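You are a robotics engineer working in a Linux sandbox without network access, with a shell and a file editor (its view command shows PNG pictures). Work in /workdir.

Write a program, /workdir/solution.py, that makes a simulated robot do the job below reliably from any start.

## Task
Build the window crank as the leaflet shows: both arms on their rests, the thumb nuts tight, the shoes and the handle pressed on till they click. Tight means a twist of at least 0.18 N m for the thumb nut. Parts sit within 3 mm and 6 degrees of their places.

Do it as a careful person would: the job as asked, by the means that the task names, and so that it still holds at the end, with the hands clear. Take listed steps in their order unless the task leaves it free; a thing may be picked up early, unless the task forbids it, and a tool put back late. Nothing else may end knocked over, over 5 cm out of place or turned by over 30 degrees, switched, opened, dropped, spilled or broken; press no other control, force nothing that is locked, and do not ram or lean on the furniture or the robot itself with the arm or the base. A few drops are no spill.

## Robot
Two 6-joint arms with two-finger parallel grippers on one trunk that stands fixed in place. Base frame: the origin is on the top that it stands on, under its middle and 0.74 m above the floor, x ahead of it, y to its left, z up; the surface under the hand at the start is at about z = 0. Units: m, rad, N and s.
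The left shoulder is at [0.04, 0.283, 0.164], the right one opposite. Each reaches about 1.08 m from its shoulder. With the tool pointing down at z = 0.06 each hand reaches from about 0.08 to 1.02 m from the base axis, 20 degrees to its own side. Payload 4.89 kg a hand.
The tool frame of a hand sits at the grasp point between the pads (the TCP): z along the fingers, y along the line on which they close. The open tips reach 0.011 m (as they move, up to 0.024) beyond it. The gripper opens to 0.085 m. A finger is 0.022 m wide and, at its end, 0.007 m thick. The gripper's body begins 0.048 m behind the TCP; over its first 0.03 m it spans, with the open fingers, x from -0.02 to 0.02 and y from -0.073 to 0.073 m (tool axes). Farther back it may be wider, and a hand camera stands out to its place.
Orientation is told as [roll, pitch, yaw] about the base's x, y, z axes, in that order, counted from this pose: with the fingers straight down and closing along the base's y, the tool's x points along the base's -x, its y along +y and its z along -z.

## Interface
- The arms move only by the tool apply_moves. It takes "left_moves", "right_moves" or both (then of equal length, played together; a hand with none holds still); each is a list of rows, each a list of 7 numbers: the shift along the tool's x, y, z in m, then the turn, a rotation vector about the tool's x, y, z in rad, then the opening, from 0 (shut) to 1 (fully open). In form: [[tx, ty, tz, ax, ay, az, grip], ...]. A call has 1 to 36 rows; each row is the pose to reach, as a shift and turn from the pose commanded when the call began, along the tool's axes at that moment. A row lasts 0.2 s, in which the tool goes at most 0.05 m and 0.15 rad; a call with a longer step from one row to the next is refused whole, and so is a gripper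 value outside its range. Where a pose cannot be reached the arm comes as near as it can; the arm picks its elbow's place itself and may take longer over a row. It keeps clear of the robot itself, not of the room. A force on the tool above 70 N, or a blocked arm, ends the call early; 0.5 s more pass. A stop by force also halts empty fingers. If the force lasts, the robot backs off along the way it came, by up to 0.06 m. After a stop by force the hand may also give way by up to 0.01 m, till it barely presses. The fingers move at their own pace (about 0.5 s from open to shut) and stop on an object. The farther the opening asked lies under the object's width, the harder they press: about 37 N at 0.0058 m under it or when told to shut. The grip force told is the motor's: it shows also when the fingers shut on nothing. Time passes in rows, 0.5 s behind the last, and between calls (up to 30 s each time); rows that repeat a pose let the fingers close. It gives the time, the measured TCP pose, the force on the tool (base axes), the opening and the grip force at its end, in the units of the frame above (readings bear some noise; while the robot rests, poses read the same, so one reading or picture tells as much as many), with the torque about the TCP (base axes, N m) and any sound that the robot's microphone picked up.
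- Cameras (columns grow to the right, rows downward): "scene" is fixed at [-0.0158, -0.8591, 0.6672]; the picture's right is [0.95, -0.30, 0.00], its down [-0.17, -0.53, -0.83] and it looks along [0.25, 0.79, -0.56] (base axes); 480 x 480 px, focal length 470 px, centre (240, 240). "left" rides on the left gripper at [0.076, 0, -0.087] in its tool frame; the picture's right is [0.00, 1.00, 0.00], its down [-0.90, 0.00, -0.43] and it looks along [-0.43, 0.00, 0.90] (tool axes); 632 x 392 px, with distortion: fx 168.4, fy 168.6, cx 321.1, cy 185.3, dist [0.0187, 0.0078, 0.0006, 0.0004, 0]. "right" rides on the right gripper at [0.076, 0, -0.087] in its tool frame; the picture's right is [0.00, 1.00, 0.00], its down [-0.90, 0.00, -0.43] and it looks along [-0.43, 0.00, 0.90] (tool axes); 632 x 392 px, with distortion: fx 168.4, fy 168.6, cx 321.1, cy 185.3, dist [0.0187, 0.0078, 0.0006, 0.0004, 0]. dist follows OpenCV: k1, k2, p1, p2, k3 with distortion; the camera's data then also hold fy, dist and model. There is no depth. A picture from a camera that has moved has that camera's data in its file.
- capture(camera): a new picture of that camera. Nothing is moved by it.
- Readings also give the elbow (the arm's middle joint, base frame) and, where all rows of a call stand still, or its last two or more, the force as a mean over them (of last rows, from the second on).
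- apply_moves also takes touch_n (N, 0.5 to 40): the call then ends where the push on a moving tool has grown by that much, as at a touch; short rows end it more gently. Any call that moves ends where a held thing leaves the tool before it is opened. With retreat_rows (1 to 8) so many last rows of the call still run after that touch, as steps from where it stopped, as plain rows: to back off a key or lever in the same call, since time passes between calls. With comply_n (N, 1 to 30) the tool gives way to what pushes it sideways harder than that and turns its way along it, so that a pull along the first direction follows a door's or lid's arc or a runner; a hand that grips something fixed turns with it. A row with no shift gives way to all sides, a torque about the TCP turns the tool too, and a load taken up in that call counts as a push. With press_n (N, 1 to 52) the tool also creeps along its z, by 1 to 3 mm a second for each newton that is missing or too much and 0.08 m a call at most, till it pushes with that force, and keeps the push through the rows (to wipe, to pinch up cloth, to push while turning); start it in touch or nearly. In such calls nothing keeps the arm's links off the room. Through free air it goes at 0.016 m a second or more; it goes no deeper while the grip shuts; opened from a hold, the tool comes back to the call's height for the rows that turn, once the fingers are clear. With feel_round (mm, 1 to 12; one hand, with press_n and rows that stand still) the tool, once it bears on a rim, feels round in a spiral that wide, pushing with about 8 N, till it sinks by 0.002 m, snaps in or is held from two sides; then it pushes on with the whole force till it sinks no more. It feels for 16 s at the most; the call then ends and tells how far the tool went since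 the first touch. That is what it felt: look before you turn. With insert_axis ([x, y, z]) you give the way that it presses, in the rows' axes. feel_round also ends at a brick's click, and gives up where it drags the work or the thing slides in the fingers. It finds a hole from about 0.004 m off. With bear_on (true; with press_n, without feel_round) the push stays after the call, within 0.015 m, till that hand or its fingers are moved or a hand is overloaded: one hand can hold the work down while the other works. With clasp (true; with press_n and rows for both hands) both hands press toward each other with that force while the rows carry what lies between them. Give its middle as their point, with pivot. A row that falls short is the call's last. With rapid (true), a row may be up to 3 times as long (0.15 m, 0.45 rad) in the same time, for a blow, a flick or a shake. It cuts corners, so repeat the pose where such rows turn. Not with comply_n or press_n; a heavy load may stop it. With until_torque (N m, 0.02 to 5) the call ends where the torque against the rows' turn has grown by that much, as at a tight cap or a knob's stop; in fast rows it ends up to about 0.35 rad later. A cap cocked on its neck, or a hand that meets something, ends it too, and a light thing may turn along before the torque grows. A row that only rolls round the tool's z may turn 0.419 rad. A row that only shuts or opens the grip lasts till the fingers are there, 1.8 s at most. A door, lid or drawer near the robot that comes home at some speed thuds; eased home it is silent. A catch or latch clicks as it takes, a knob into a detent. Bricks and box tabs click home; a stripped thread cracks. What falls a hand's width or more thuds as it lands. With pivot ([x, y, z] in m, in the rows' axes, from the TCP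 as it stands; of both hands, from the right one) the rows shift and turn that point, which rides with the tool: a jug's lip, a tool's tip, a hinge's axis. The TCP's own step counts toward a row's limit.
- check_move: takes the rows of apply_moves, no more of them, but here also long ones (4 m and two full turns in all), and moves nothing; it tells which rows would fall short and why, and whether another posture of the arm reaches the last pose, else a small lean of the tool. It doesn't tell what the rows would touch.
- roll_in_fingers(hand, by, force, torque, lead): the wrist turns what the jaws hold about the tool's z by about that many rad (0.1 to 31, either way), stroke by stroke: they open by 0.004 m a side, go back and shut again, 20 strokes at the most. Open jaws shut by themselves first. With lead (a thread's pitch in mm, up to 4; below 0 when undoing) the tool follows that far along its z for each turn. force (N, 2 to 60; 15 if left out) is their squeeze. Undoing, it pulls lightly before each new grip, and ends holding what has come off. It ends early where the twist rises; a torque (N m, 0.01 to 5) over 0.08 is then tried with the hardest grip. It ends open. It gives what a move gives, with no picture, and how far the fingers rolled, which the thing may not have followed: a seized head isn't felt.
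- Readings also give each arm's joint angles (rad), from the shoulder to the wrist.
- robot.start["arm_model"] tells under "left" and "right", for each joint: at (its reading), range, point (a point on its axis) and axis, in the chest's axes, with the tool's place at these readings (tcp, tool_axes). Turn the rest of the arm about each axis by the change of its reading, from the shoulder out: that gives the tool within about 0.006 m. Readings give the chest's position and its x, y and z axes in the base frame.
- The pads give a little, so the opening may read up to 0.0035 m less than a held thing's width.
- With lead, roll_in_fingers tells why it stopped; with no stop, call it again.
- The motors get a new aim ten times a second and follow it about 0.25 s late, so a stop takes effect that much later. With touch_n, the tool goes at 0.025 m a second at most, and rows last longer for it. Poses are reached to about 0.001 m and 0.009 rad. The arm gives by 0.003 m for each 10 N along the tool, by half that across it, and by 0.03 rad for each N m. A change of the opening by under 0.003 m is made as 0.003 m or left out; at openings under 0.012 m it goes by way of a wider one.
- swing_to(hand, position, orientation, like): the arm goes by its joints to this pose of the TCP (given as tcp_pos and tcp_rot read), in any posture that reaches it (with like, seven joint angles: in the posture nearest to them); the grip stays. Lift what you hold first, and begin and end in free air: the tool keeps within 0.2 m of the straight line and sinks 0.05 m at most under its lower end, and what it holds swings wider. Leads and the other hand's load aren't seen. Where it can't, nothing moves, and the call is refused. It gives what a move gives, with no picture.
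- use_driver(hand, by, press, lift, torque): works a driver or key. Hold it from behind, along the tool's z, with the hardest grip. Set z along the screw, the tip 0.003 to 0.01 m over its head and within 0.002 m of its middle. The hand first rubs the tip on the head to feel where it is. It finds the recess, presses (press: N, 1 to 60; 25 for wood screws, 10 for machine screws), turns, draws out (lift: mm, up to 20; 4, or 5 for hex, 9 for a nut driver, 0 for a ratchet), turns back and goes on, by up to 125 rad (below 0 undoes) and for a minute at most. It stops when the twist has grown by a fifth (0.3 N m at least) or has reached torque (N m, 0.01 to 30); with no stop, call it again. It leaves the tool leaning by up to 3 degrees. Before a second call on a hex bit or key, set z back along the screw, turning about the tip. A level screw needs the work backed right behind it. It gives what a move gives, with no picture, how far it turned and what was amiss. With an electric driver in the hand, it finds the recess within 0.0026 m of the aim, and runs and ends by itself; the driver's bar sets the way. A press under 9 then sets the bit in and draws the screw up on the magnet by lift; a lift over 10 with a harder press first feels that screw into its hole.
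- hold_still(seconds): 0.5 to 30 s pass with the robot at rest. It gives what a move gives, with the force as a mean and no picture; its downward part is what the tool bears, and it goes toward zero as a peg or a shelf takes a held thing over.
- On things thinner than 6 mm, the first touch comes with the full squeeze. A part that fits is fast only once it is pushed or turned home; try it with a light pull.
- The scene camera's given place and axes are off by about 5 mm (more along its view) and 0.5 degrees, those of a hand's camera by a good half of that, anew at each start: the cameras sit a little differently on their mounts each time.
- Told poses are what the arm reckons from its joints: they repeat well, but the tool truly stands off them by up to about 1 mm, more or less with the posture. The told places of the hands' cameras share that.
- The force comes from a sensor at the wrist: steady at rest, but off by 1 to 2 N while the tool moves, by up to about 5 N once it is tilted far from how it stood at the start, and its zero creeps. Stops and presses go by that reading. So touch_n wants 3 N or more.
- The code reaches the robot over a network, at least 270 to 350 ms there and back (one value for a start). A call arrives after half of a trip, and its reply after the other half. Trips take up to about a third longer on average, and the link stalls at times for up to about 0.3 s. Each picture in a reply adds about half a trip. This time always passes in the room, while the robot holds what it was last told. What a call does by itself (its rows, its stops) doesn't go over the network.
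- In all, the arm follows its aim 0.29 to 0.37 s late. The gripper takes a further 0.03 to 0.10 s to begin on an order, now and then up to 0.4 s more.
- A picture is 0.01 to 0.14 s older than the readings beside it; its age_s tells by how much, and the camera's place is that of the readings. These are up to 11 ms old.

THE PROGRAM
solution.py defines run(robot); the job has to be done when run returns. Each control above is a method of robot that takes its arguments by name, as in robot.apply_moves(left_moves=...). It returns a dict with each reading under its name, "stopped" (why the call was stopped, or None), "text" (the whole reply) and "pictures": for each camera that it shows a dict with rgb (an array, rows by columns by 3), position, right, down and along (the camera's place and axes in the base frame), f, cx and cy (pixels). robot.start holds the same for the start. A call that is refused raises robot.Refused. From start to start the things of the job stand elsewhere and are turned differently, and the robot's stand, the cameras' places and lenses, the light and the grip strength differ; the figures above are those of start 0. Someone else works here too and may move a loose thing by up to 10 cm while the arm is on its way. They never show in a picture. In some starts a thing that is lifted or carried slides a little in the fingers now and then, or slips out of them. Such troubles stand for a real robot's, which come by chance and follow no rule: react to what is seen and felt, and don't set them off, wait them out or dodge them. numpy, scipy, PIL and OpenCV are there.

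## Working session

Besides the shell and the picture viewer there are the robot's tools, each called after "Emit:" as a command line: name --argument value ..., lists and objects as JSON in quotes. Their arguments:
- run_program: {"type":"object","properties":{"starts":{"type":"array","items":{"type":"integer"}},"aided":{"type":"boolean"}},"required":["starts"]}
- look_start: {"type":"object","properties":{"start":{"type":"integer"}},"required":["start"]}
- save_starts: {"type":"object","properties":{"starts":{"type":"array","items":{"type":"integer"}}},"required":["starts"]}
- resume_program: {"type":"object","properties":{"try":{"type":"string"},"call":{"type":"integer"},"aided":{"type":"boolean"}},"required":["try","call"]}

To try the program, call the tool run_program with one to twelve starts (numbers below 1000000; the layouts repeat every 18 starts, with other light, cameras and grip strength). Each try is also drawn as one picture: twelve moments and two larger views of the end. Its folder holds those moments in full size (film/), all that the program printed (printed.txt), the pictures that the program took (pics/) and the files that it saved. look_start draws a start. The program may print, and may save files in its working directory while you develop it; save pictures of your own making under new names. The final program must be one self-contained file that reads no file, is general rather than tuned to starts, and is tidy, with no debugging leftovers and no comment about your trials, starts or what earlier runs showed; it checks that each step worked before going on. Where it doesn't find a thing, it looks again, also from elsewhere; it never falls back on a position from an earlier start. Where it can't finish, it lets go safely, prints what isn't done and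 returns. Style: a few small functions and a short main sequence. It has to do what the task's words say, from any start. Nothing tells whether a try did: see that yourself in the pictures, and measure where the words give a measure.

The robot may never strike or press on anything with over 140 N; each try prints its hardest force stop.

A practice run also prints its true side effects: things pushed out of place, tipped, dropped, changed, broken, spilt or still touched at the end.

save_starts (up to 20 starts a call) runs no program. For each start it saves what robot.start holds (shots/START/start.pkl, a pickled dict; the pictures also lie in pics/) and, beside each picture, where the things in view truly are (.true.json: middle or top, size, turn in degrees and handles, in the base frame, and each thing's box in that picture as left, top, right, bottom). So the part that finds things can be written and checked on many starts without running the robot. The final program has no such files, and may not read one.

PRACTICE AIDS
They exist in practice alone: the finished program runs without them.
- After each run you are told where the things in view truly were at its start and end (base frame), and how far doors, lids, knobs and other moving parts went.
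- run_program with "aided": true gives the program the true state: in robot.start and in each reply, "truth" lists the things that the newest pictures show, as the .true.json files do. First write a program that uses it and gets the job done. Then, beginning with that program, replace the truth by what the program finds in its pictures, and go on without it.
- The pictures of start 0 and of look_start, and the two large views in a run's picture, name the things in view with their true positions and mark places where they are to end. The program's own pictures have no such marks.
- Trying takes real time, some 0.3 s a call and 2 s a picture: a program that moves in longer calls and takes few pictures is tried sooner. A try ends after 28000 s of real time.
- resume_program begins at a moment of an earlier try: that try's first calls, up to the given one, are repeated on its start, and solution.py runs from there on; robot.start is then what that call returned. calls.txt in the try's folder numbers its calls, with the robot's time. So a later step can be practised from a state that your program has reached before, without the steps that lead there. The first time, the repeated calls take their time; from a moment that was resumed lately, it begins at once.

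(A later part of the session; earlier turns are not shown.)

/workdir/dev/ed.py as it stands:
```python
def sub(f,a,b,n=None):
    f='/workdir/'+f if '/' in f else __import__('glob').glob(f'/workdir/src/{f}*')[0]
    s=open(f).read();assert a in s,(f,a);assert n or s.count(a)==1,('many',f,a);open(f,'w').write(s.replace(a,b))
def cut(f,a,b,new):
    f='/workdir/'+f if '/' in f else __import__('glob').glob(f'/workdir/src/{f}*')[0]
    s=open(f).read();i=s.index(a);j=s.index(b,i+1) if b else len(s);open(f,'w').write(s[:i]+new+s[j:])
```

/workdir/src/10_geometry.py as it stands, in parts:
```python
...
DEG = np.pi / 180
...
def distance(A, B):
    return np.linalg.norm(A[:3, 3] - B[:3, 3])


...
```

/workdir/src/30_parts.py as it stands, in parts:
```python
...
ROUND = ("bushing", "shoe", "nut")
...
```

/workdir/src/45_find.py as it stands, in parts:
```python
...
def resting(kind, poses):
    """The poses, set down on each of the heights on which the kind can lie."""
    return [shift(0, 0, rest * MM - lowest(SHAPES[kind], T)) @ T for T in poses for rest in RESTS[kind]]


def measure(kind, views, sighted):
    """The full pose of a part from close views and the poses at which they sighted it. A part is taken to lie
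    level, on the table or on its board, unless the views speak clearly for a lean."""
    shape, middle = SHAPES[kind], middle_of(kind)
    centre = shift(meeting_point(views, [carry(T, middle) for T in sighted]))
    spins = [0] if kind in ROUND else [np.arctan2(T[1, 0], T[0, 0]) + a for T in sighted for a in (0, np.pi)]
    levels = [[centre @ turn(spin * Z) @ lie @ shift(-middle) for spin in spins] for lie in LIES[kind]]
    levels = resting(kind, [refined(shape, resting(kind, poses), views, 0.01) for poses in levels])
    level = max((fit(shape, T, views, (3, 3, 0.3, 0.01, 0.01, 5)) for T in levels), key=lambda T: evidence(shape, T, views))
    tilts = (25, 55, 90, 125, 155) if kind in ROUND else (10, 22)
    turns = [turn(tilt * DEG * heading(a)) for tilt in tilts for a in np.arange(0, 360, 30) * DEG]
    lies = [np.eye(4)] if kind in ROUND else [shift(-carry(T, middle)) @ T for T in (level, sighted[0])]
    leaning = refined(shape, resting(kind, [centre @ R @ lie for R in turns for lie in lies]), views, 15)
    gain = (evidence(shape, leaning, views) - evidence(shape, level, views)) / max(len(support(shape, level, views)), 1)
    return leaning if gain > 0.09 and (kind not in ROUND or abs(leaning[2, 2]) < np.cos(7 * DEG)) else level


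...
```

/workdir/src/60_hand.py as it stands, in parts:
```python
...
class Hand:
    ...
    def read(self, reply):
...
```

```bash
cd /workdir && grep -v "refit base\|objection\|notice" runs/046_start137/trace.txt | sed -E 's/ +/ /g' | grep "plan\|touch\|picked\|held [[]\|HOLD\|Trouble\|sits\|short" | cut -c1-130 | head -70
```

```text
 plan arm 2s right cost0.4 lean0/0 goal[195. -48.4 1. ] tilt0
 #251 picked o17.5
 held [51. -0.9 22.3] tips 24.453981585265268
 #253 HOLD arm x52 d[0.6 0. 2.1] r[0.1 3.6 0.1] ev23>34 ERR[ 1.5 -0.2 3.2] t0/3 0s
 #256 apply r {'touch_n': 5} p[219.4 -4.6 28.2] f[0.5 1.6 0.6] o17.5 stopped in row 10 (right hand): touch
 plan arm 1s right cost0.4 lean4/0 goal[ 195. -108.4 1. ] tilt0
 #276 apply r {'touch_n': 4} p[218.6 -4.1 27.7] f[1.1 0.9 0.6] o24.7 stopped in row 3 (right hand): touch
 #279 picked o17.5
 held [51.1 0.2 25.6] tips 24.453981585265268
 #281 HOLD arm x51 d[ 0.1 -0. 1.1] r[ 0.1 1.8 -0. ] ev41>45 ERR[ 1.4 -0. 2.2] t3/3 1s
 plan arm 0s right cost0.4 lean3/0 goal[ 176.7 -150.1 1. ] tilt0
 #304 apply r {'touch_n': 4} p[220. -63.9 24.5] f[0.9 0.5 0.9] o25.5 stopped in row 4 (right hand): touch
 #307 picked o17.5
 held [50.7 -0.1 23.8] tips 24.453981585265268
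 #309 HOLD arm x52 d[ 0.9 0.8 -0.1] r[ 0. 1. -0.] ev-7>41 ERR[1.5 0.2 2. ] t2/2 1s
 plan arm 0s right cost0.4 lean0/0 goal[ 195. -108.4 1. ] tilt0
 #328 apply r {'touch_n': 4} p[ 221.2 -124.8 23.8] f[0.7 1.1 1. ] o24.7 stopped in row 4 (right hand): touch
 #331 picked o17.5
 held [50.3 0.1 24.8] tips 24.453981585265268
 #333 HOLD arm x51 d[0.4 0.1 0.3] r[-0. 0.4 -0.1] ev38>42 ERR[1.6 0.2 0.5] t0/1 1s
 plan arm 0s right cost0.5 lean4/0 goal[ 176.7 -150.1 1. ] tilt0
 #356 apply r {'touch_n': 4} p[217.9 -66. 25.3] f[0.8 1.5 1.2] o24.7 stopped in row 5 (right hand): touch
 #359 picked o17.5
 held [47.2 0.2 24.3] tips 24.453981585265268
 #361 HOLD arm x48 d[ 0.4 -0. -0.2] r[-0.2 0.8 -0. ] ev38>41 ERR[1.5 0.2 1. ] t2/3 1s
 plan arm 0s right cost0.5 lean0/0 goal[ 195. -108.4 1. ] tilt0
 #380 apply r {'touch_n': 4} p[ 223.5 -122.5 23.9] f[0.8 1.3 1.2] o25.1 stopped in row 4 (right hand): touch
 #383 picked o17.5
 held [54.4 0.3 24.7] tips 24.453981585265268
 #385 HOLD arm x54 d[-0.1 0.2 0.2] r[-0.1 0.7 -0.1] ev40>46 ERR[ 1.4 -0. 0.6] t0/1 1s
 plan arm 0s right cost0.4 lean3/0 goal[ 176.7 -150.1 1. ] tilt0
 #408 apply r {'touch_n': 4} p[219.7 -63.6 25. ] f[0.9 1.2 0.9] o24.7 stopped in row 5 (right hand): touch
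 #411 picked o17.5
 held [50.7 0.1 23.8] tips 24.453981585265268
 #413 HOLD arm x52 d[ 0.7 -0. -0.2] r[-0.1 1.1 -0. ] ev39>44 ERR[ 1.4 -0.1 1.3] t2/2 1s
 plan arm 0s right cost0.4 lean0/0 goal[ 195. -108.4 1. ] tilt0
 #432 apply r {'touch_n': 4} p[ 221. -124. 23.9] f[1.1 1.5 1.3] o25.5 stopped in row 5 (right hand): touch
 #435 picked o17.5
 held [50.7 0.4 24.7] tips 24.453981585265268
 #437 HOLD arm x51 d[0.1 0. 0.3] r[-0. 0.8 -0.1] ev37>39 ERR[ 1.7 -0.1 1.1] t0/1 1s
 plan arm 0s right cost0.4 lean4/0 goal[ 171.9 -152.8 0.5] tilt0
 #463 picked o17.5
 plan arm 0s right cost0.4 lean0/0 goal[384.8 -33.9 77.3] tilt0
 #482 apply r {'touch_n': 4} p[ 215.7 -126.6 23.7] f[0.1 1.5 1. ] o25.5 stopped in row 4 (right hand): touch
 #485 picked o17.5
 #488 HOLD arm x51 d[ 0.1 -0.4 0.4] r[-0. -0.1 -0.2] ev34>55 ERR[ 1.7 -0. 1.3] t0/0 1s
 #495 apply r {'touch_n': 8} p[381.7 17.4 102.3] f[1. 1.3 1.1] o17.5 stopped in row 16 (right hand): touch
 short 0.3
 sits arm [-0.6 -0.2 -1. ] [ 0. 0.5 -0.1] 0.84
 plan arm 0s None
 plan arm 0s None
 plan arm 0s None
 plan arm 0s None
 plan arm 0s None
 plan arm 0s None
 plan arm 0s None
 plan arm 0s None
 plan arm 0s None
 plan arm 0s None
 plan arm 0s None
 plan arm 0s None
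 plan arm 0s None
 plan arm 0s None
 plan arm 0s None
 plan arm 0s None
 plan arm 0s None
 plan arm 0s None
 plan arm 0s None
 plan arm 0s None
 plan arm 0s None
```

```bash
cd /workdir && grep -v "refit base" runs/046_start137/trace.txt | sed -E 's/ +/ /g' | awk '/sits arm/{f=1} f' | cut -c1-150 | uniq -c | head -40
```

```text
      1  sits arm [-0.6 -0.2 -1. ] [ 0. 0.5 -0.1] 0.84
      1  #502 notice 1s sho[184 174] sho[172 272] cov[ 322 -442] han[ 216 -392] nut[ 328 -296] nut[ 218 -316]
      1  #505 notice 1s sho[184 174] sho[172 272] cov[ 322 -442] han[ 216 -392] nut[ 328 -296] nut[ 218 -316] arm[232 -12]
      1  hunt arm 3.48
      1  hunt arm 2.98
      1  #523 HUNT arm True b[ -71.1 -148.1 7. ] 27s ERR[-0.8 2.1 -0.7] t0/0
      1  #529 inspect arm True [204.7 45.5 -0.9] tilt0 3s ERR[-0.6 2.2 -0.9] t0/0
     15  plan arm 0s None
      1  #538 shoved 1s to b[ -96.3 -168.5 6.7]
      1  hunt arm 2.99
      1  hunt arm 3.05
      1  #558 HUNT arm True b[ -87. -160.7 7. ] 26s ERR[-1. 1.4 -0.6] t0/2
      1  #567 inspect arm True [194.2 62.2 -0.4] tilt0 4s ERR[-0.6 1.4 -0.4] t0/0
     15  plan arm 0s None
      1  #574 shoved 1s to b[ -98.2 -130.9 7.1]
      1  hunt arm 2.98
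      1  hunt arm 3.01
      1  #593 HUNT arm True b[ -96.2 -141.2 6.3] 24s ERR[-1. 1.5 -1.2] t0/1
      1  #602 inspect arm True [206.5 68. -0.3] tilt0 4s ERR[-1. 1.5 -0.3] t0/0
      1  plan arm 0s left cost0.5 lean0/0 goal[387.7 -96.9 77.1] tilt0
      1  #606 refit arm d[-0.1 -0.3 -0.2] r[ 0. 0. -0.1] s0.68 ERR[-1.2 1.1 -0.6] t0/0
      1  #609 apply l {'touch_n': 4} p[239.7 25.2 23.8] f[0.6 0.3 1. ] o25.1 stopped in row 5 (left hand): touch
      1  #611 refit arm held d[ 0.2 -0.2 0. ] r[-0. 0.4 0.2] s0.63 ERR[1.2 0.2 1. ] t0/0
      1  #612 picked o17.5
      1  #615 HOLD arm x54 d[ 0.1 0. -0. ] r[-0.1 0.5 0. ] ev55>57 ERR[ 1.2 -0.4 1.3] t1/1 1s
      1  entered 27.1
      1  #622 apply l {'touch_n': 8} p[ 391. -150.6 102.1] f[0.7 0.4 0.3] o17.5 stopped in row 16 (left hand): touch
      1  short 0.2
      1  sits arm [ 0.7 0.2 -1.1] [ 0.1 -0.4 -0.2] 0.75
      1 cpu 169 calls 625
```

```bash
cd /workdir && python3 - <<'E'
exec(open('dev/ed.py').read())
sub('45','''    tilts = (25, 55, 90, 125, 155) if kind in ROUND else (10, 22)
''','''    rest = min(resting(kind, [level]), key=lambda T: distance(T, level))
    tilts = (25, 55, 90, 125, 155) if kind in ROUND else (10, 22)
''')
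sub('45','''    return leaning if gain > 0.09 and (kind not in ROUND or abs(leaning[2, 2]) < np.cos(7 * DEG)) else level
''','''    if gain > 0.09 and (kind not in ROUND or abs(leaning[2, 2]) < np.cos(7 * DEG)):
        return leaning
    return max(level, rest, key=lambda T: T[2, 3])
''')
E
./mk "" 99 /tmp/inj.py
```

```text
STOP=99
INJECT=(0.25,12)
```

Emit:
run_program --starts '[135,139,144,145,146,147,148,149,150]' --aided true

```text
start 135: the program ran to its end; ended at 1959 s after 775 calls; force stops 0; side effects: none; picture: runs/047_start135/film.png
truly, at the start (base frame, m): crank operator base middle [0.259, 0.044, 0.056], turned 137.0 degrees; bushing middle [0.18, 0.411, 0.015], turned 149.0 degrees; gear arm middle [0.315, 0.419, 0.028], turned -173.0 degrees; bushing middle [0.202, 0.349, 0.015], turned 96.0 degrees; gear arm middle [0.326, 0.33, 0.028], turned -173.0 degrees; worm shaft middle [0.355, -0.235, 0.025], turned -90.0 degrees; gear cover middle [0.255, -0.285, 0.018], turned -90.0 degrees; slide shoe middle [0.203, 0.277, 0.016], turned 157.0 degrees; thumb nut middle [0.191, -0.351, 0.018], turned 71.0 degrees; slide shoe middle [0.155, 0.311, 0.016], turned 132.0 degrees; thumb nut middle [0.217, -0.186, 0.012], turned -11.0 degrees; crank handle middle [0.169, -0.286, 0.019], turned -20.0 degrees; faucet body middle [0.35, 0.69, 0.071], turned -90.0 degrees; leaflet middle [0.542, 0.028, 0.133], turned -89.0 degrees; leaflet middle [0.544, 1.03, 0.133], turned -90.0 degrees
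truly, at the end (base frame, m): crank operator base middle [0.256, 0.039, 0.056], turned 135.0 degrees; gear arm middle [0.193, 0.101, 0.085], turned 136.0 degrees; gear arm middle [0.318, -0.023, 0.085], turned -45.0 degrees; worm shaft middle [0.266, 0.049, 0.08], turned -75.0 degrees; gear cover middle [0.256, 0.039, 0.092], turned -44.0 degrees; slide shoe middle [0.366, -0.072, 0.089], turned 143.0 degrees; thumb nut middle [0.233, 0.061, 0.109], turned 155.0 degrees; slide shoe middle [0.145, 0.149, 0.089], turned 59.0 degrees; thumb nut middle [0.278, 0.017, 0.109], turned -160.0 degrees; crank handle middle [0.308, 0.092, 0.053], turned 135.0 degrees; leaflet middle [0.542, 0.028, 0.133], turned -89.0 degrees; gear parts board middle [0.277, 0.369, 0.011], turned -83.0 degrees; worm parts board middle [0.277, -0.279, 0.013], turned -93.0 degrees
Trouble: the bushing slipped out of the fingers
Trouble: the bushing slipped out of the fingers
Trouble: the nut slipped out of the fingers
Trouble: the nut slipped out of the fingers
judge arm1 arm1 wor1 cov0 sho1 nut1 sho1 nut0 han1
cpu 237 calls 775

start 139: the program ran to its end; ended at 2308 s after 912 calls; force stops 0; side effects: crank handle is still touched; picture: runs/047_start139/film.png
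truly, at the start (base frame, m): crank operator base middle [0.297, -0.338, 0.056], turned -93.0 degrees; bushing middle [0.442, -0.062, 0.006], turned 48.0 degrees; gear arm middle [0.323, 0.02, 0.028], turned -180.0 degrees; bushing middle [0.383, -0.128, 0.006], turned -69.0 degrees; gear arm middle [0.323, -0.07, 0.028], turned -180.0 degrees; worm shaft middle [0.343, -0.597, 0.025], turned -94.0 degrees; gear cover middle [0.126, -0.737, 0.009], turned -15.0 degrees; slide shoe middle [0.121, -0.107, 0.007], turned -20.0 degrees; thumb nut middle [0.371, -0.739, 0.018], turned 6.0 degrees; slide shoe middle [0.134, 0.078, 0.009], turned 15.0 degrees; thumb nut middle [0.395, -0.641, 0.018], turned -144.0 degrees; crank handle middle [0.154, -0.636, 0.019], turned -25.0 degrees; worm parts board middle [0.265, -0.642, 0.013], turned -94.0 degrees; leaflet middle [0.541, -0.338, 0.133], turned -89.0 degrees; gear parts board middle [0.28, -0.025, 0.011], turned -90.0 degrees; olive pizza slice middle [0.2, -1.1, 0.021], turned -90.0 degrees
truly, at the end (base frame, m): crank operator base middle [0.296, -0.338, 0.056], turned -93.0 degrees; gear arm middle [0.292, -0.426, 0.085], turned -93.0 degrees; gear arm middle [0.301, -0.249, 0.085], turned 87.0 degrees; worm shaft middle [0.28, -0.338, 0.08], turned -93.0 degrees; gear cover middle [0.296, -0.338, 0.092], turned -93.0 degrees; slide shoe middle [0.305, -0.181, 0.089], turned 110.0 degrees; thumb nut middle [0.294, -0.37, 0.109], turned 37.0 degrees; slide shoe middle [0.288, -0.494, 0.089], turned 161.0 degrees; thumb nut middle [0.297, -0.307, 0.109], turned -129.0 degrees; crank handle middle [0.318, -0.469, 0.605], turned -40.0 degrees
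Trouble: the worm slipped out of the fingers
Trouble: the handle slipped out of the fingers
Trouble: there is no clear way for the right hand
Trouble: the handle is no longer where it was
Trouble: there is no clear way for the right hand
Trouble: there is no clear way for the right hand
Trouble: there is no clear way for the right hand
Trouble: there is no clear way for the right hand
Trouble: there is no clear way for the right hand
Trouble: there is no clear way for the right hand
Trouble: there is no clear way for the right hand
FAILED 15 Trouble('it failed 10 times') 
cpu 257 calls 912

start 144: the program ran to its end; ended at 2299 s after 911 calls; force stops 0; side effects: none; picture: runs/047_start144/film.png
truly, at the start (base frame, m): crank operator base middle [0.333, -0.049, 0.056], turned -90.0 degrees; bushing middle [0.281, 0.162, 0.011], turned 177.0 degrees; gear arm middle [0.308, 0.315, 0.028], turned 177.0 degrees; bushing middle [0.318, 0.367, 0.011], turned -97.0 degrees; gear arm middle [0.303, 0.225, 0.028], turned 177.0 degrees; worm shaft middle [0.355, -0.285, 0.025], turned -90.0 degrees; gear cover middle [0.365, -0.437, 0.015], turned 161.0 degrees; thumb nut middle [0.265, -0.441, 0.009], turned 176.0 degrees; thumb nut middle [0.442, -0.339, 0.009], turned -85.0 degrees; crank handle middle [0.169, -0.335, 0.019], turned -21.0 degrees; leaflet middle [0.535, 0.03, 0.133], turned -89.0 degrees; worm parts board middle [0.28, -0.335, 0.013], turned -90.0 degrees; gear parts board middle [0.262, 0.272, 0.011], turned -93.0 degrees
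truly, at the end (base frame, m): crank operator base middle [0.332, -0.052, 0.056], turned -90.0 degrees; gear arm middle [0.332, -0.14, 0.085], turned -90.0 degrees; gear arm middle [0.333, 0.037, 0.085], turned 90.0 degrees; worm shaft middle [0.318, -0.052, 0.08], turned -77.0 degrees; gear cover middle [0.333, -0.051, 0.092], turned -90.0 degrees; slide shoe middle [0.332, -0.208, 0.089], turned 45.0 degrees; thumb nut middle [0.333, -0.083, 0.109], turned 157.0 degrees; slide shoe middle [0.333, 0.105, 0.089], turned 101.0 degrees; thumb nut middle [0.332, -0.02, 0.109], turned -65.0 degrees; crank handle middle [0.258, -0.051, 0.053], turned -90.0 degrees; leaflet middle [0.535, 0.03, 0.133], turned -89.0 degrees; worm parts board middle [0.28, -0.335, 0.013], turned -90.0 degrees; gear parts board middle [0.264, 0.272, 0.011], turned -93.0 degrees
Trouble: the bushing slipped out of the fingers
Trouble: the bushing slipped out of the fingers
Trouble: the nut slipped out of the fingers
Trouble: the nut slipped out of the fingers
Trouble: the shoe slipped out of the fingers
Trouble: the handle slipped out of the fingers
judge arm0 arm1 wor1 cov1 sho1 nut1 sho1 nut0 han1
cpu 284 calls 911

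start 145: the program ran to its end; ended at 1792 s after 741 calls; force stops 0; side effects: none; picture: runs/047_start145/film.png
truly, at the start (base frame, m): crank operator base middle [0.321, 0.015, 0.056], turned -91.0 degrees; bushing middle [0.229, 0.221, 0.006], turned 159.0 degrees; gear arm middle [0.356, 0.378, 0.028], turned 176.0 degrees; bushing middle [0.361, 0.429, 0.011], turned 128.0 degrees; gear arm middle [0.35, 0.288, 0.028], turned 176.0 degrees; worm shaft middle [0.405, -0.235, 0.025], turned -90.0 degrees; gear cover middle [0.305, -0.285, 0.018], turned -90.0 degrees; slide shoe middle [0.236, 0.425, 0.016], turned -146.0 degrees; thumb nut middle [0.473, -0.334, 0.018], turned 75.0 degrees; slide shoe middle [0.468, 0.326, 0.007], turned -141.0 degrees; thumb nut middle [0.176, -0.353, 0.01], turned -3.0 degrees; crank handle middle [0.219, -0.286, 0.019], turned -20.0 degrees; leaflet middle [0.59, 0.02, 0.133], turned -90.0 degrees; gear parts board middle [0.31, 0.336, 0.011], turned -94.0 degrees; faucet body middle [0.4, 0.69, 0.071], turned -90.0 degrees
truly, at the end (base frame, m): crank operator base middle [0.321, 0.014, 0.056], turned -91.0 degrees; gear arm middle [0.319, -0.073, 0.085], turned -91.0 degrees; gear arm middle [0.323, 0.103, 0.085], turned 89.0 degrees; worm shaft middle [0.307, 0.014, 0.08], turned -89.0 degrees; gear cover middle [0.321, 0.015, 0.092], turned -91.0 degrees; slide shoe middle [0.318, -0.142, 0.089], turned 166.0 degrees; thumb nut middle [0.321, 0.046, 0.109], turned 127.0 degrees; slide shoe middle [0.325, 0.171, 0.089], turned -145.0 degrees; thumb nut middle [0.32, -0.017, 0.109], turned 172.0 degrees; crank handle middle [0.247, 0.018, 0.053], turned -91.0 degrees; leaflet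 middle [0.59, 0.02, 0.133], turned -90.0 degrees; worm parts board middle [0.33, -0.285, 0.013], turned -90.0 degrees; gear parts board middle [0.31, 0.336, 0.011], turned -94.0 degrees
Trouble: the bushing slipped out of the fingers
Trouble: the nut slipped out of the fingers
Trouble: the fingers did not close on the shoe
Trouble: the shoe slipped out of the fingers
judge arm2 arm1 wor1 cov1 sho1 nut1 sho1 nut1 han3
cpu 211 calls 741

start 146: the program ran to its end; ended at 2238 s after 859 calls; force stops 0; side effects: none; picture: runs/047_start146/film.png
truly, at the start (base frame, m): crank operator base middle [0.36, -0.048, 0.056], turned -89.0 degrees; bushing middle [0.265, 0.358, 0.015], turned 108.0 degrees; gear arm middle [0.373, 0.32, 0.028], turned 180.0 degrees; bushing middle [0.189, 0.38, 0.006], turned 99.0 degrees; gear arm middle [0.373, 0.23, 0.028], turned 180.0 degrees; worm shaft middle [0.405, -0.285, 0.025], turned -90.0 degrees; gear cover middle [0.343, -0.44, 0.014], turned 11.0 degrees; slide shoe middle [0.23, 0.306, 0.016], turned -2.0 degrees; thumb nut middle [0.462, -0.232, 0.009], turned -142.0 degrees; slide shoe middle [0.215, 0.193, 0.016], turned 22.0 degrees; thumb nut middle [0.4, -0.345, 0.018], turned 29.0 degrees; crank handle middle [0.219, -0.336, 0.019], turned -21.0 degrees; leaflet middle [0.59, -0.03, 0.133], turned -90.0 degrees; gear parts board middle [0.33, 0.275, 0.011], turned -90.0 degrees; worm parts board middle [0.33, -0.335, 0.013], turned -90.0 degrees
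truly, at the end (base frame, m): crank operator base middle [0.359, -0.049, 0.056], turned -89.0 degrees; gear arm middle [0.362, -0.137, 0.085], turned -88.0 degrees; gear arm middle [0.357, 0.039, 0.085], turned 92.0 degrees; worm shaft middle [0.345, -0.049, 0.08], turned 35.0 degrees; gear cover middle [0.359, -0.049, 0.092], turned 91.0 degrees; slide shoe middle [0.364, -0.206, 0.089], turned -83.0 degrees; thumb nut middle [0.359, -0.017, 0.109], turned 154.0 degrees; slide shoe middle [0.356, 0.107, 0.089], turned -21.0 degrees; thumb nut middle [0.36, -0.08, 0.109], turned 61.0 degrees; crank handle middle [0.285, -0.05, 0.053], turned -89.0 degrees; leaflet middle [0.59, -0.03, 0.133], turned -90.0 degrees; worm parts board middle [0.33, -0.335, 0.013], turned -90.0 degrees; gear parts board middle [0.332, 0.276, 0.011], turned -91.0 degrees
Trouble: the worm slipped out of the fingers
Trouble: the nut slipped out of the fingers
Trouble: the shoe slipped out of the fingers
judge arm2 arm1 wor1 cov0 sho2 nut1 sho1 nut1 han1
cpu 262 calls 859

start 147: the program ran to its end; ended at 2066 s after 841 calls; force stops 0; side effects: none; picture: runs/047_start147/film.png
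truly, at the start (base frame, m): crank operator base middle [0.315, 0.111, 0.056], turned -122.0 degrees; bushing middle [0.324, 0.529, 0.006], turned 74.0 degrees; gear arm middle [0.366, 0.461, 0.028], turned 179.0 degrees; bushing middle [0.259, 0.418, 0.015], turned -108.0 degrees; gear arm middle [0.365, 0.371, 0.028], turned 179.0 degrees; worm shaft middle [0.405, -0.135, 0.025], turned -90.0 degrees; gear cover middle [0.305, -0.185, 0.018], turned -90.0 degrees; slide shoe middle [0.203, 0.528, 0.007], turned -123.0 degrees; thumb nut middle [0.272, -0.269, 0.018], turned 2.0 degrees; slide shoe middle [0.159, 0.332, 0.009], turned 88.0 degrees; thumb nut middle [0.424, -0.273, 0.018], turned -157.0 degrees; crank handle middle [0.219, -0.186, 0.019], turned -21.0 degrees; faucet body middle [0.4, 0.79, 0.071], turned -90.0 degrees; leaflet middle [0.593, 0.119, 0.133], turned -89.0 degrees; worm parts board middle [0.33, -0.185, 0.013], turned -90.0 degrees
truly, at the end (base frame, m): crank operator base middle [0.316, 0.108, 0.056], turned -122.0 degrees; gear arm middle [0.269, 0.033, 0.085], turned -121.0 degrees; gear arm middle [0.363, 0.182, 0.085], turned 58.0 degrees; worm shaft middle [0.304, 0.115, 0.08], turned -122.0 degrees; gear cover middle [0.316, 0.107, 0.092], turned 58.0 degrees; slide shoe middle [0.234, -0.026, 0.089], turned -131.0 degrees; thumb nut middle [0.299, 0.081, 0.109], turned 55.0 degrees; slide shoe middle [0.399, 0.24, 0.089], turned -151.0 degrees; thumb nut middle [0.333, 0.134, 0.109], turned -120.0 degrees; crank handle middle [0.254, 0.148, 0.053], turned -122.0 degrees; leaflet middle [0.593, 0.119, 0.133], turned -89.0 degrees; gear parts board middle [0.322, 0.416, 0.011], turned -91.0 degrees; worm parts board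 middle [0.33, -0.185, 0.013], turned -90.0 degrees
Trouble: the worm slipped out of the fingers
Trouble: the worm slipped out of the fingers
Trouble: the nut slipped out of the fingers
Trouble: the shoe slipped out of the fingers
judge arm0 arm1 wor1 cov1 sho2 nut0 sho1 nut1 han2
cpu 246 calls 841

start 148: the program ran to its end; ended at 2043 s after 923 calls; force stops 0; side effects: crank arm1 is still touched; picture: runs/047_start148/film.png
truly, at the start (base frame, m): crank operator base middle [0.316, 0.018, 0.056], turned -107.0 degrees; bushing middle [0.407, 0.43, 0.006], turned 13.0 degrees; gear arm middle [0.373, 0.37, 0.028], turned 180.0 degrees; bushing middle [0.489, 0.353, 0.006], turned 92.0 degrees; gear arm middle [0.373, 0.28, 0.028], turned 180.0 degrees; worm shaft middle [0.405, -0.235, 0.025], turned -90.0 degrees; gear cover middle [0.305, -0.285, 0.018], turned -90.0 degrees; slide shoe middle [0.492, 0.293, 0.007], turned -118.0 degrees; thumb nut middle [0.398, -0.274, 0.018], turned 146.0 degrees; slide shoe middle [0.221, 0.357, 0.016], turned 63.0 degrees; thumb nut middle [0.263, -0.385, 0.01], turned -47.0 degrees; crank handle middle [0.219, -0.286, 0.019], turned -20.0 degrees; leaflet middle [0.594, 0.012, 0.133], turned -91.0 degrees; gear parts board middle [0.33, 0.325, 0.011], turned -90.0 degrees; faucet body middle [0.4, 0.69, 0.071], turned -90.0 degrees
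truly, at the end (base frame, m): crank operator base middle [0.316, 0.016, 0.056], turned -107.0 degrees; gear arm middle [0.29, -0.068, 0.085], turned -107.0 degrees; gear arm middle [0.343, 0.101, 0.085], turned 72.0 degrees; worm shaft middle [0.302, 0.021, 0.08], turned -108.0 degrees; gear cover middle [0.317, 0.016, 0.092], turned -107.0 degrees; slide shoe middle [0.396, 0.21, 0.009], turned -48.0 degrees; thumb nut middle [0.325, 0.047, 0.109], turned -110.0 degrees; slide shoe middle [0.221, 0.357, 0.016], turned 63.0 degrees; thumb nut middle [0.307, -0.014, 0.109], turned 20.0 degrees; crank handle middle [0.219, -0.287, 0.019], turned -21.0 degrees; gear parts board middle [0.33, 0.325, 0.011], turned -90.0 degrees; leaflet middle [0.594, 0.012, 0.133], turned -91.0 degrees
Trouble: the worm slipped out of the fingers
Trouble: the worm slipped out of the fingers
Trouble: the nut slipped out of the fingers
Trouble: the shoe slipped out of the fingers
Trouble: the shoe did not click
Trouble: the shoe did not click
Trouble: the shoe did not click
Trouble: the shoe did not click
Trouble: the arm does not lie straight on its rest
Trouble: the shoe did not click
Trouble: the arm does not lie straight on its rest
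Trouble: the arm does not lie straight on its rest
Trouble: the shoe did not click
Trouble: the shoe did not click
FAILED 12 Trouble('it failed 10 times') 
cpu 202 calls 923

start 149: the program ran to its end; ended at 2365 s after 941 calls; force stops 1, the hardest at 70 N; side effects: none; picture: runs/047_start149/film.png
truly, at the start (base frame, m): crank operator base middle [0.331, 0.011, 0.056], turned 77.0 degrees; bushing middle [0.365, 0.228, 0.011], turned 123.0 degrees; gear arm middle [0.373, 0.37, 0.028], turned -180.0 degrees; bushing middle [0.192, 0.355, 0.015], turned 36.0 degrees; gear arm middle [0.373, 0.28, 0.028], turned -180.0 degrees; worm shaft middle [0.405, -0.235, 0.025], turned -90.0 degrees; gear cover middle [0.325, -0.342, 0.018], turned -110.0 degrees; slide shoe middle [0.211, 0.242, 0.016], turned -86.0 degrees; thumb nut middle [0.484, -0.365, 0.012], turned -178.0 degrees; slide shoe middle [0.202, 0.411, 0.016], turned 78.0 degrees; thumb nut middle [0.409, -0.281, 0.018], turned -147.0 degrees; crank handle middle [0.219, -0.286, 0.019], turned -21.0 degrees; leaflet middle [0.59, 0.02, 0.133], turned -90.0 degrees; gear parts board middle [0.33, 0.325, 0.011], turned -90.0 degrees; worm parts board middle [0.33, -0.285, 0.013], turned -90.0 degrees; faucet body middle [0.4, 0.69, 0.071], turned -90.0 degrees
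truly, at the end (base frame, m): crank operator base middle [0.33, 0.01, 0.056], turned 76.0 degrees; gear arm middle [0.35, 0.095, 0.085], turned 77.0 degrees; gear arm middle [0.309, -0.075, 0.085], turned -104.0 degrees; worm shaft middle [0.344, 0.007, 0.08], turned 77.0 degrees; gear cover middle [0.331, 0.01, 0.092], turned -104.0 degrees; slide shoe middle [0.293, -0.142, 0.089], turned -159.0 degrees; thumb nut middle [0.338, 0.041, 0.109], turned -88.0 degrees; slide shoe middle [0.366, 0.162, 0.089], turned 0.0 degrees; thumb nut middle [0.323, -0.021, 0.109], turned -105.0 degrees; crank handle middle [0.402, -0.009, 0.053], turned 76.0 degrees; leaflet middle [0.59, 0.02, 0.133], turned -90.0 degrees; worm parts board middle [0.33, -0.285, 0.013], turned -90.0 degrees; gear parts board middle [0.33, 0.325, 0.011], turned -90.0 degrees
Trouble: the worm slipped out of the fingers
Trouble: the bushing slipped out of the fingers
Trouble: the fingers did not close on the bushing
Trouble: the bushing is no longer where it was
Trouble: the nut slipped out of the fingers
Trouble: the nut slipped out of the fingers
judge arm2 arm1 wor1 cov1 sho1 nut1 sho2 nut1 han1
cpu 318 calls 941

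start 150: the program ran to its end; ended at 3936 s after 1459 calls; force stops 0; side effects: none; picture: runs/047_start150/film.png
truly, at the start (base frame, m): crank operator base middle [0.347, 0.023, 0.056], turned -91.0 degrees; bushing middle [0.308, 0.43, 0.006], turned -48.0 degrees; gear arm middle [0.373, 0.37, 0.028], turned -180.0 degrees; gear arm middle [0.373, 0.28, 0.028], turned -180.0 degrees; worm shaft middle [0.405, -0.235, 0.025], turned -90.0 degrees; gear cover middle [0.298, -0.229, 0.018], turned 89.0 degrees; slide shoe middle [0.368, 0.222, 0.009], turned 175.0 degrees; thumb nut middle [0.425, -0.295, 0.018], turned -119.0 degrees; thumb nut middle [0.29, -0.384, 0.01], turned -176.0 degrees; leaflet middle [0.595, 0.039, 0.133], turned -90.0 degrees
truly, at the end (base frame, m): crank operator base middle [0.348, 0.019, 0.056], turned -90.0 degrees; gear arm middle [0.347, -0.069, 0.085], turned -90.0 degrees; gear arm middle [0.347, 0.107, 0.085], turned 90.0 degrees; worm shaft middle [0.333, 0.019, 0.08], turned -88.0 degrees; gear cover middle [0.348, 0.019, 0.092], turned 90.0 degrees; slide shoe middle [0.348, 0.176, 0.089], turned -19.0 degrees; thumb nut middle [0.348, 0.051, 0.109], turned -94.0 degrees; slide shoe middle [0.347, -0.137, 0.089], turned -167.0 degrees; thumb nut middle [0.347, -0.012, 0.109], turned 141.0 degrees; crank handle middle [0.273, 0.021, 0.053], turned -90.0 degrees; leaflet middle [0.595, 0.039, 0.133], turned -90.0 degrees; worm parts board middle [0.33, -0.285, 0.013], turned -90.0 degrees; gear parts board middle [0.332, 0.327, 0.011], turned -89.0 degrees
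Trouble: the arm slipped out of the fingers
Trouble: the nut slipped out of the fingers
Trouble: the shoe slipped out of the fingers
Trouble: the shoe could not be stood up
Trouble: the shoe could not be stood up
Trouble: the shoe is no longer where it was
Trouble: the shoe slipped out of the fingers
Trouble: the shoe slipped out of the fingers
judge arm1 arm1 wor0 cov0 sho0 nut0 sho1 nut1 han2
cpu 734 calls 1459
```

```bash
cd /workdir; cat > ty <<'E'
#!/bin/bash
# ty RUN fromregex [n] [width]
grep -v "refit base\|picked\|notice" /workdir/runs/${1/_/_start}/trace.txt | sed -E 's/ +/ /g; s/head pan, tilt: \[[^]]*\]( \|)?//' | sed -z -E 's/\n hunt [a-z]+ (-?[0-9.]+)/ h\1/g' | awk -v p="$2" '$0~p{f=1} f' | cut -c1-${4:-140} | uniq -c | sed -E 's/^ +1 //' | head -n ${3:-40}
E
chmod +x ty; ./ty 047_139 "== step 15" 45; echo; ./ty 047_148 "== step 11" 45
```

```text
== step 15 at call 534
handle
 #540 inspect handle True [ 178.8 -610.6 18.4] tilt0 5s ERR[ 0.3 0.1 -0.6] t90/0
 plan handle 0s None
 plan handle 0s right cost0.2 lean0/0 goal[ 193.5 -794.2 10. ] tilt0
 #544 refit handle d[ 0.1 0.1 -0.1] r[0. 0. 0.1] s0.55 ERR[ 0.4 0.2 -0.7] t90/0
 #548 refit handle held d[ 0.2 0.1 -0. ] r[-0.1 -0.4 0. ] s0.50 ERR[-0.4 -0.1 0.5] t90/0
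 #561 inspect handle True [ 193.5 -795.1 9.4] tilt0 4s ERR[ 0.2 -0.1 -0.6] t90/0
 plan handle 0s None
 plan handle 0s right cost0.1 lean0/0 goal[ 253.5 -824.2 10. ] tilt0
 #565 refit handle d[ 0.2 -0.1 0. ] r[-0. -0. -0.] s0.65 ERR[ 0.3 -0.2 -0.5] t90/0
 #569 refit handle held d[-0.2 0.4 -0. ] r[ 0. -0.4 -0.2] s0.53 ERR[-0.3 -0.2 0.4] t90/0
 #582 inspect handle True [ 252.9 -824.6 9.4] tilt0 5s ERR[ 0.6 -0.6 -0.6] t90/0
 plan handle 0s None
 plan handle 0s right cost0.1 lean0/0 goal[ 425.5 -810.6 10. ] tilt0
 #586 refit handle d[ 0.1 -0.1 -0. ] r[-0. 0. -0.1] s0.65 ERR[ 0.6 -0.8 -0.6] t90/0
 #590 refit handle held d[ 0. -0.4 -0. ] r[ 0. -0.4 -0.3] s0.51 ERR[-0.6 0.4 0.4] t90/0
 #603 inspect handle True [ 424.8 -811.3 9.6] tilt0 4s ERR[ 0.4 0.2 -0.4] t90/0
 plan handle 0s None
 plan handle 0s right cost0.3 lean0/0 goal[ 455.5 -750.6 10. ] tilt0
 #607 refit handle d[0.4 0.3 0. ] r[-0. -0. -0.6] s0.61 ERR[ 0.8 0.2 -0.4] t90/0
 #611 refit handle held d[-0.1 0. -0. ] r[ 0. -0.1 -0.6] s0.51 ERR[-0.1 1. 0.3] t90/0
 #624 inspect handle True [ 455.3 -750.5 9.4] tilt0 5s ERR[-0.2 -0.5 -0.6] t90/0
 plan handle 0s None
 plan handle 0s right cost0.0 lean0/0 goal[ 496.7 -782.8 10. ] tilt0
 #628 refit handle d[ 0.4 0.2 -0.1] r[0. 0. 1.] s0.70 ERR[ 0.3 0.3 -0.7] t90/0
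 #632 refit handle held d[ 0.4 -0.9 0. ] r[-0.1 0. -1.1] s0.55 ERR[-0.5 -0.3 0.7] t90/0
 #645 inspect handle True [ 496.8 -782.6 9.5] tilt0 4s ERR[ 0. -0.1 -0.5] t90/0
 plan handle 0s None
 plan handle 0s right cost0.1 lean0/0 goal[ 496.7 -722.8 10. ] tilt0
 #649 refit handle d[ 0.6 -0.1 -0. ] r[ 0. -0. 0.] s0.71 ERR[ 0.7 -0.2 -0.6] t90/0
 #653 refit handle held d[-0.3 -0.7 -0. ] r[-0.1 0.1 -0.6] s0.62 ERR[-1. 0.1 0.7] t90/0
 #656 apply r {} p[ 492.7 -752.4 55.2] f[-0.9 -2.5 -0.5] o0.0 stopped in row 8 (right hand): the held thing left the tool
Trouble: the handle slipped out of the fingers h2.77 h2.74
 #680 HUNT handle True b[406.8 216.3 9.7] 18s ERR[ 0.1 0. -1. ] t90/4
 #686 inspect handle True [ 495.1 -721.4 9.5] tilt0 5s ERR[ 0.2 0.1 -0.5] t90/0
 plan handle 0s right cost0.3 lean15/15 goal[ 243.5 -334.6 79.6] tilt0
 #690 refit handle d[ 0.3 -0.4 0.1] r[ 0. -0. 0.5] s0.71 ERR[ 0.8 -0.4 -0.5] t90/0
 #694 refit handle held d[ 0.4 0. -0. ] r[-0. 0.1 -0.7] s0.64 ERR[-1.3 0.3 0.9] t89/0
Trouble: there is no clear way for the right hand
 #699 HOLD handle x22 d[-1.1 0.4 2. ] r[-0.3 -0.8 0.8] ev22>34 ERR[-1.5 -0.1 2.5] t90/15 1s
 #714 inspect handle True [ 494.1 -719.8 9.5] tilt0 5s ERR[-0.3 -0.2 -0.5] t90/0
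 plan handle 0s right cost0.3 lean15/15 goal[ 243.5 -334.8 79.6] tilt0
 #718 refit handle d[-1.1 -0.5 -0. ] r[ 0. -0. -0.7] s0.02 ERR[-51.9 -14.6 -0.5] t90/0
Trouble: the handle is no longer where it was

== step 11 at call 521
shoe on
 #528 inspect shoe True [492.3 292.9 7.9] tilt0 2s ERR[ 0.3 -0.1 0.7] t0/0
 plan shoe 0s left cost0.5 lean0/0 goal[362.5 165.8 88.8] tilt0
 #535 refit shoe d[-0.5 -0.5 0.3] r[-0. -0. 0.] s0.59 ERR[-0.2 -0.5 1. ] t0/0
 #539 refit shoe held d[-0.2 -0.1 -0. ] r[-0.1 0.1 -0. ] s0.36 ERR[-0.2 -0.7 -1. ] t0/0
 #543 INJECTED drop at row 7
Trouble: the shoe slipped out of the fingers
 sits shoe [-1.7 1.1 -1.4] [-0.1 0.1 -0. ] 0.36
== step 12 at call 552
shoe clicked
 #555 refit arm held d[ 0.2 0. -0. ] r[-0. -0. -0.2] s0.75 ERR[ 3. 0.6 -0.6] t0/0
 pin [-156.3 1.3 91. ]
 1.0:1:0.0 1.6:2:0.0 1.6:7:0.0 1.7:15:0.0 2.0:27:0.0 2.1:43:0.0
Trouble: the shoe did not click
 #576 refit arm held d[ 0.1 0.1 -0. ] r[-0. -0. 0.1] s0.76 ERR[ 3.2 0.6 -0.6] t0/0
 pin [-156.2 1.1 90.9]
 0.6:1:0.0 1.9:3:0.0 1.9:8:0.0 2.0:13:0.0 2.1:30:0.0 2.2:38:0.0
Trouble: the shoe did not click
 #597 refit arm held d[0. 0.2 0. ] r[-0. -0. 0.2] s0.79 ERR[ 3.4 0.8 -0.7] t0/0
 pin [-156.2 0.9 90.9]
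 0.8:1:0.0 1.5:4:0.0 1.5:10:0.0 1.6:15:0.0 1.7:30:0.0 1.8:45:0.0
Trouble: the shoe did not click
 #618 refit arm held d[ 0.1 -0.2 -0.1] r[-0. -0. 0.2] s0.76 ERR[ 3.3 0.5 -0.9] t0/0
 pin [-156.1 0.4 90.8]
 1.2:0:0.0 1.4:2:0.0 1.5:8:0.0 1.5:14:0.0 1.6:34:0.0 1.7:46:0.0
Trouble: the shoe did not click
 #639 refit arm held d[0.1 0.4 0.1] r[-0. -0. 0.4] s0.76 ERR[ 3.1 1.6 -0.9] t0/0
 pin [-156.1 -0.2 90.9]
 #655 refit arm held d[ 0.2 -0. -0. ] r[-0. -0. -0.1] s0.85 ERR[ 3.8 0.9 -1. ] t0/0
 pin [-155.9 -0. 90.9]
 #671 refit arm held d[ 0. -0.4 -0.1] r[ 0. -0. -0.1] s0.70 ERR[ 3.8 0.7 -1.1] t0/0
 pin [-155.8 -0.2 90.8]
 #687 refit arm held d[-0.2 -0. -0.1] r[ 0. -0. -0.9] s0.73 ERR[ 3.8 0.5 -1.2] t0/0
 pin [-156. 1.8 90.6]
Trouble: the arm does not lie straight on its rest
 #708 refit arm held d[ 0. 0. -0.1] r[ 0. -0. 0.3] s0.56 ERR[ 3.6 0. -1.3] t0/0
 pin [-156. 1.2 90.6]
 1.0:1:0.0 1.0:3:0.0 1.1:8:0.0 1.2:15:0.0 1.2:34:0.0 1.3:50:0.0
Trouble: the shoe did not click
 #729 refit arm held d[-0.1 -0.3 -0. ] r[ 0. -0. 0.9] s0.53 ERR[ 3.3 -0. -1.5] t0/0
 pin [-156.1 -1. 90.6]
 #745 refit arm held d[-0.4 0.2 -0.2] r[ 0. -0. 0.1] s0.53 ERR[ 2.8 0. -1.6] t0/0
 pin [-156.5 -1.1 90.4]
 #761 refit arm held d[ 0.2 -0.1 0. ] r[ 0. -0. -0.3] s0.55 ERR[ 3.2 0.1 -1.6] t0/0
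```

```bash
cd /workdir && ./ty 047_139 "no longer where" 22 150 | tail -n +2; echo; grep -n "force\b\|70 N\|blocked" runs/047_start149/trace.txt | grep -v "touch" | cut -c1-400;  ./ty 047_149 "== step 2" 32
```

```text
 #733 inspect handle True [ 547.1 -706.2 9.4] tilt0 6s ERR[-0.5 0.2 -0.6] t90/0
 plan handle 0s right cost0.3 lean15/15 goal[ 243.4 -334.8 79.5] tilt0
 #737 refit handle d[ 0.4 -0.4 0.1] r[ 0. -0. 0.4] s0.75 ERR[ 0.2 -0.3 -0.5] t90/0
 #741 refit handle held d[-0.1 -1. -0. ] r[ 0. -0. -0.7] s0.63 ERR[-1. 0.3 0.7] t89/0
Trouble: there is no clear way for the right hand
 #746 HOLD handle x22 d[-1. 0.6 1.7] r[ 0.1 -0.4 0.7] ev12>37 ERR[-1.1 0.9 1.5] t89/15 1s
 #749 apply r {'touch_n': 5} p[ 537.2 -729.7 33.3] f[-1.4 -1.9 -0.2] o6.8 stopped in row 10 (right hand): touch
 #761 inspect handle True [ 545.4 -704.6 9.5] tilt0 4s ERR[ 0.5 -0.4 -0.5] t90/0
 plan handle 0s right cost0.3 lean15/15 goal[ 243.6 -334.6 79.5] tilt0
 #765 refit handle d[ 0.7 -0.5 0.1] r[0. 0. 0.] s0.71 ERR[ 1.2 -0.9 -0.4] t90/0
 #769 refit handle held d[ 0.3 -0.6 -0. ] r[-0. 0. -0.9] s0.62 ERR[-1.2 0.5 0.7] t89/0
Trouble: there is no clear way for the right hand
 #774 HOLD handle x23 d[-0.5 0.2 0.6] r[-0.2 -0.1 0.8] ev20>30 ERR[-1.1 0.6 1.2] t89/15 1s
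 #789 inspect handle True [ 544.7 -703.6 9.5] tilt0 4s ERR[ 0.3 -0.5 -0.5] t90/0
 plan handle 0s right cost0.3 lean15/15 goal[ 243.3 -334.4 79.4] tilt0
 #793 refit handle d[ 0.5 -0.5 0. ] r[0. 0. 0.2] s0.72 ERR[ 1. -1.1 -0.5] t90/0
 #797 refit handle held d[ 0.1 0.1 -0. ] r[-0. 0.1 -0.4] s0.62 ERR[-0.9 -0.2 0.8] t89/0
Trouble: there is no clear way for the right hand
 #802 HOLD handle x24 d[-0.3 0.3 0.8] r[-0.1 -0.5 0.6] ev24>29 ERR[-0.2 -0. 1.3] t89/14 1s
 #817 inspect handle True [ 543.8 -703. 9.4] tilt0 4s ERR[-0.1 -0. -0.6] t90/0
 plan handle 0s right cost0.3 lean15/15 goal[ 243.3 -334.3 79.4] tilt0

== step 2 at call 146
bushing
 #156 inspect bushing True [365.2 229.3 12. ] tilt39 7s ERR[0.2 1.3 1. ] t39/39
 plan bushing 1s right cost2.3 lean9/15 goal[250. 162.1 9.1] tilt15
 #162 refit bushing d[-0.1 -1.7 0. ] r[ 0. -0. -0.3] s0.52 ERR[ 0.1 -0.4 1. ] t39/39
 #166 refit bushing held d[0. 0. 0.] r[ 0. -0. 0.] s0.00 ERR[ 1.3 1. -0.3] t40/39
 #182 inspect bushing True [218.1 114.3 6.4] tilt0 3s ERR[ 0.1 -0.7 0.4] t0/0
 plan bushing 0s right cost0.4 lean0/0 goal[323.3 -18.6 89.7] tilt0
 #186 refit bushing d[-0.2 0.2 -0.3] r[ 0. -0. 0.] s0.68 ERR[-0.1 -0.6 0.1] t0/0
 #190 refit bushing held d[0.1 0.2 0. ] r[-0. -0.1 -0. ] s0.33 ERR[ 0.6 -0.2 -0.1] t0/0
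 #194 INJECTED drop at row 7
Trouble: the bushing slipped out of the fingers
 sits bushing [ 2.4 -0.4 1.1] [ 0.1 -0.1 0. ] 0.09
 sits bushing [ 0. -0.1 7.4] [ 0. -0.1 -0. ] 0.06
 sits bushing [-1.6 -2.5 1.5] [ 0.2 -0.5 0. ] 0.10 h1.31 h1.08
 #225 HUNT bushing False b[15.4 1.5 93.2] 19s ERR[ 16.9 -170.8 82.4] t90/105
 #231 inspect bushing False [332.9 28.2 93.4] tilt105 1s ERR[ 16.9 -170.8 82.4] t90/105
 #239 inspect bushing True [192.3 354.4 15. ] tilt180 2s ERR[ 0.3 -0.6 0. ] t0/180
 plan bushing 1s right cost0.9 lean0/0 goal[250. 162.8 6.5] tilt0
 #243 refit bushing d[ 0. -0.1 0.1] r[0. 0. 0.] s0.71 ERR[ 0.3 -0.7 0.1] t0/0
 #247 refit bushing held d[-0.3 0.4 0. ] r[-0. 0.1 -0. ] s0.41 ERR[-0. 0. -0.1] t0/0
 #260 inspect bushing True [249.9 163. 6.2] tilt0 3s ERR[-0.1 -1. 0.2] t0/0
 plan bushing 0s right cost0.6 lean0/0 goal[323.6 -17.8 89.8] tilt0
 #264 refit bushing d[ 0.1 0.3 -0. ] r[ 0. -0. 0.] s0.73 ERR[-0. -0.7 0.2] t0/0
 #268 refit bushing held d[ 0.1 -0.3 0. ] r[ 0.1 -0.2 -0. ] s0.45 ERR[ 0.7 -0.7 -0.2] t0/0
 #272 HOLD bushing x0 d[-0.1 0. 0.4] r[ 0. 2.5 -0. ] ev5>11 ERR[ 0.3 -0.1 0.2] t1/3 0s
 entered 39.6
 short 14.9
 sits bushing [-0.6 0.3 1.1] [ 0.4 -1.5 -0. ] 0.54
== step 3 at call 282
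bushing h1.92 h2.15
 #313 HUNT bushing True b[177. 56.8 11.1] 18s ERR[-0.2 -0.9 0.3] t90/90
```

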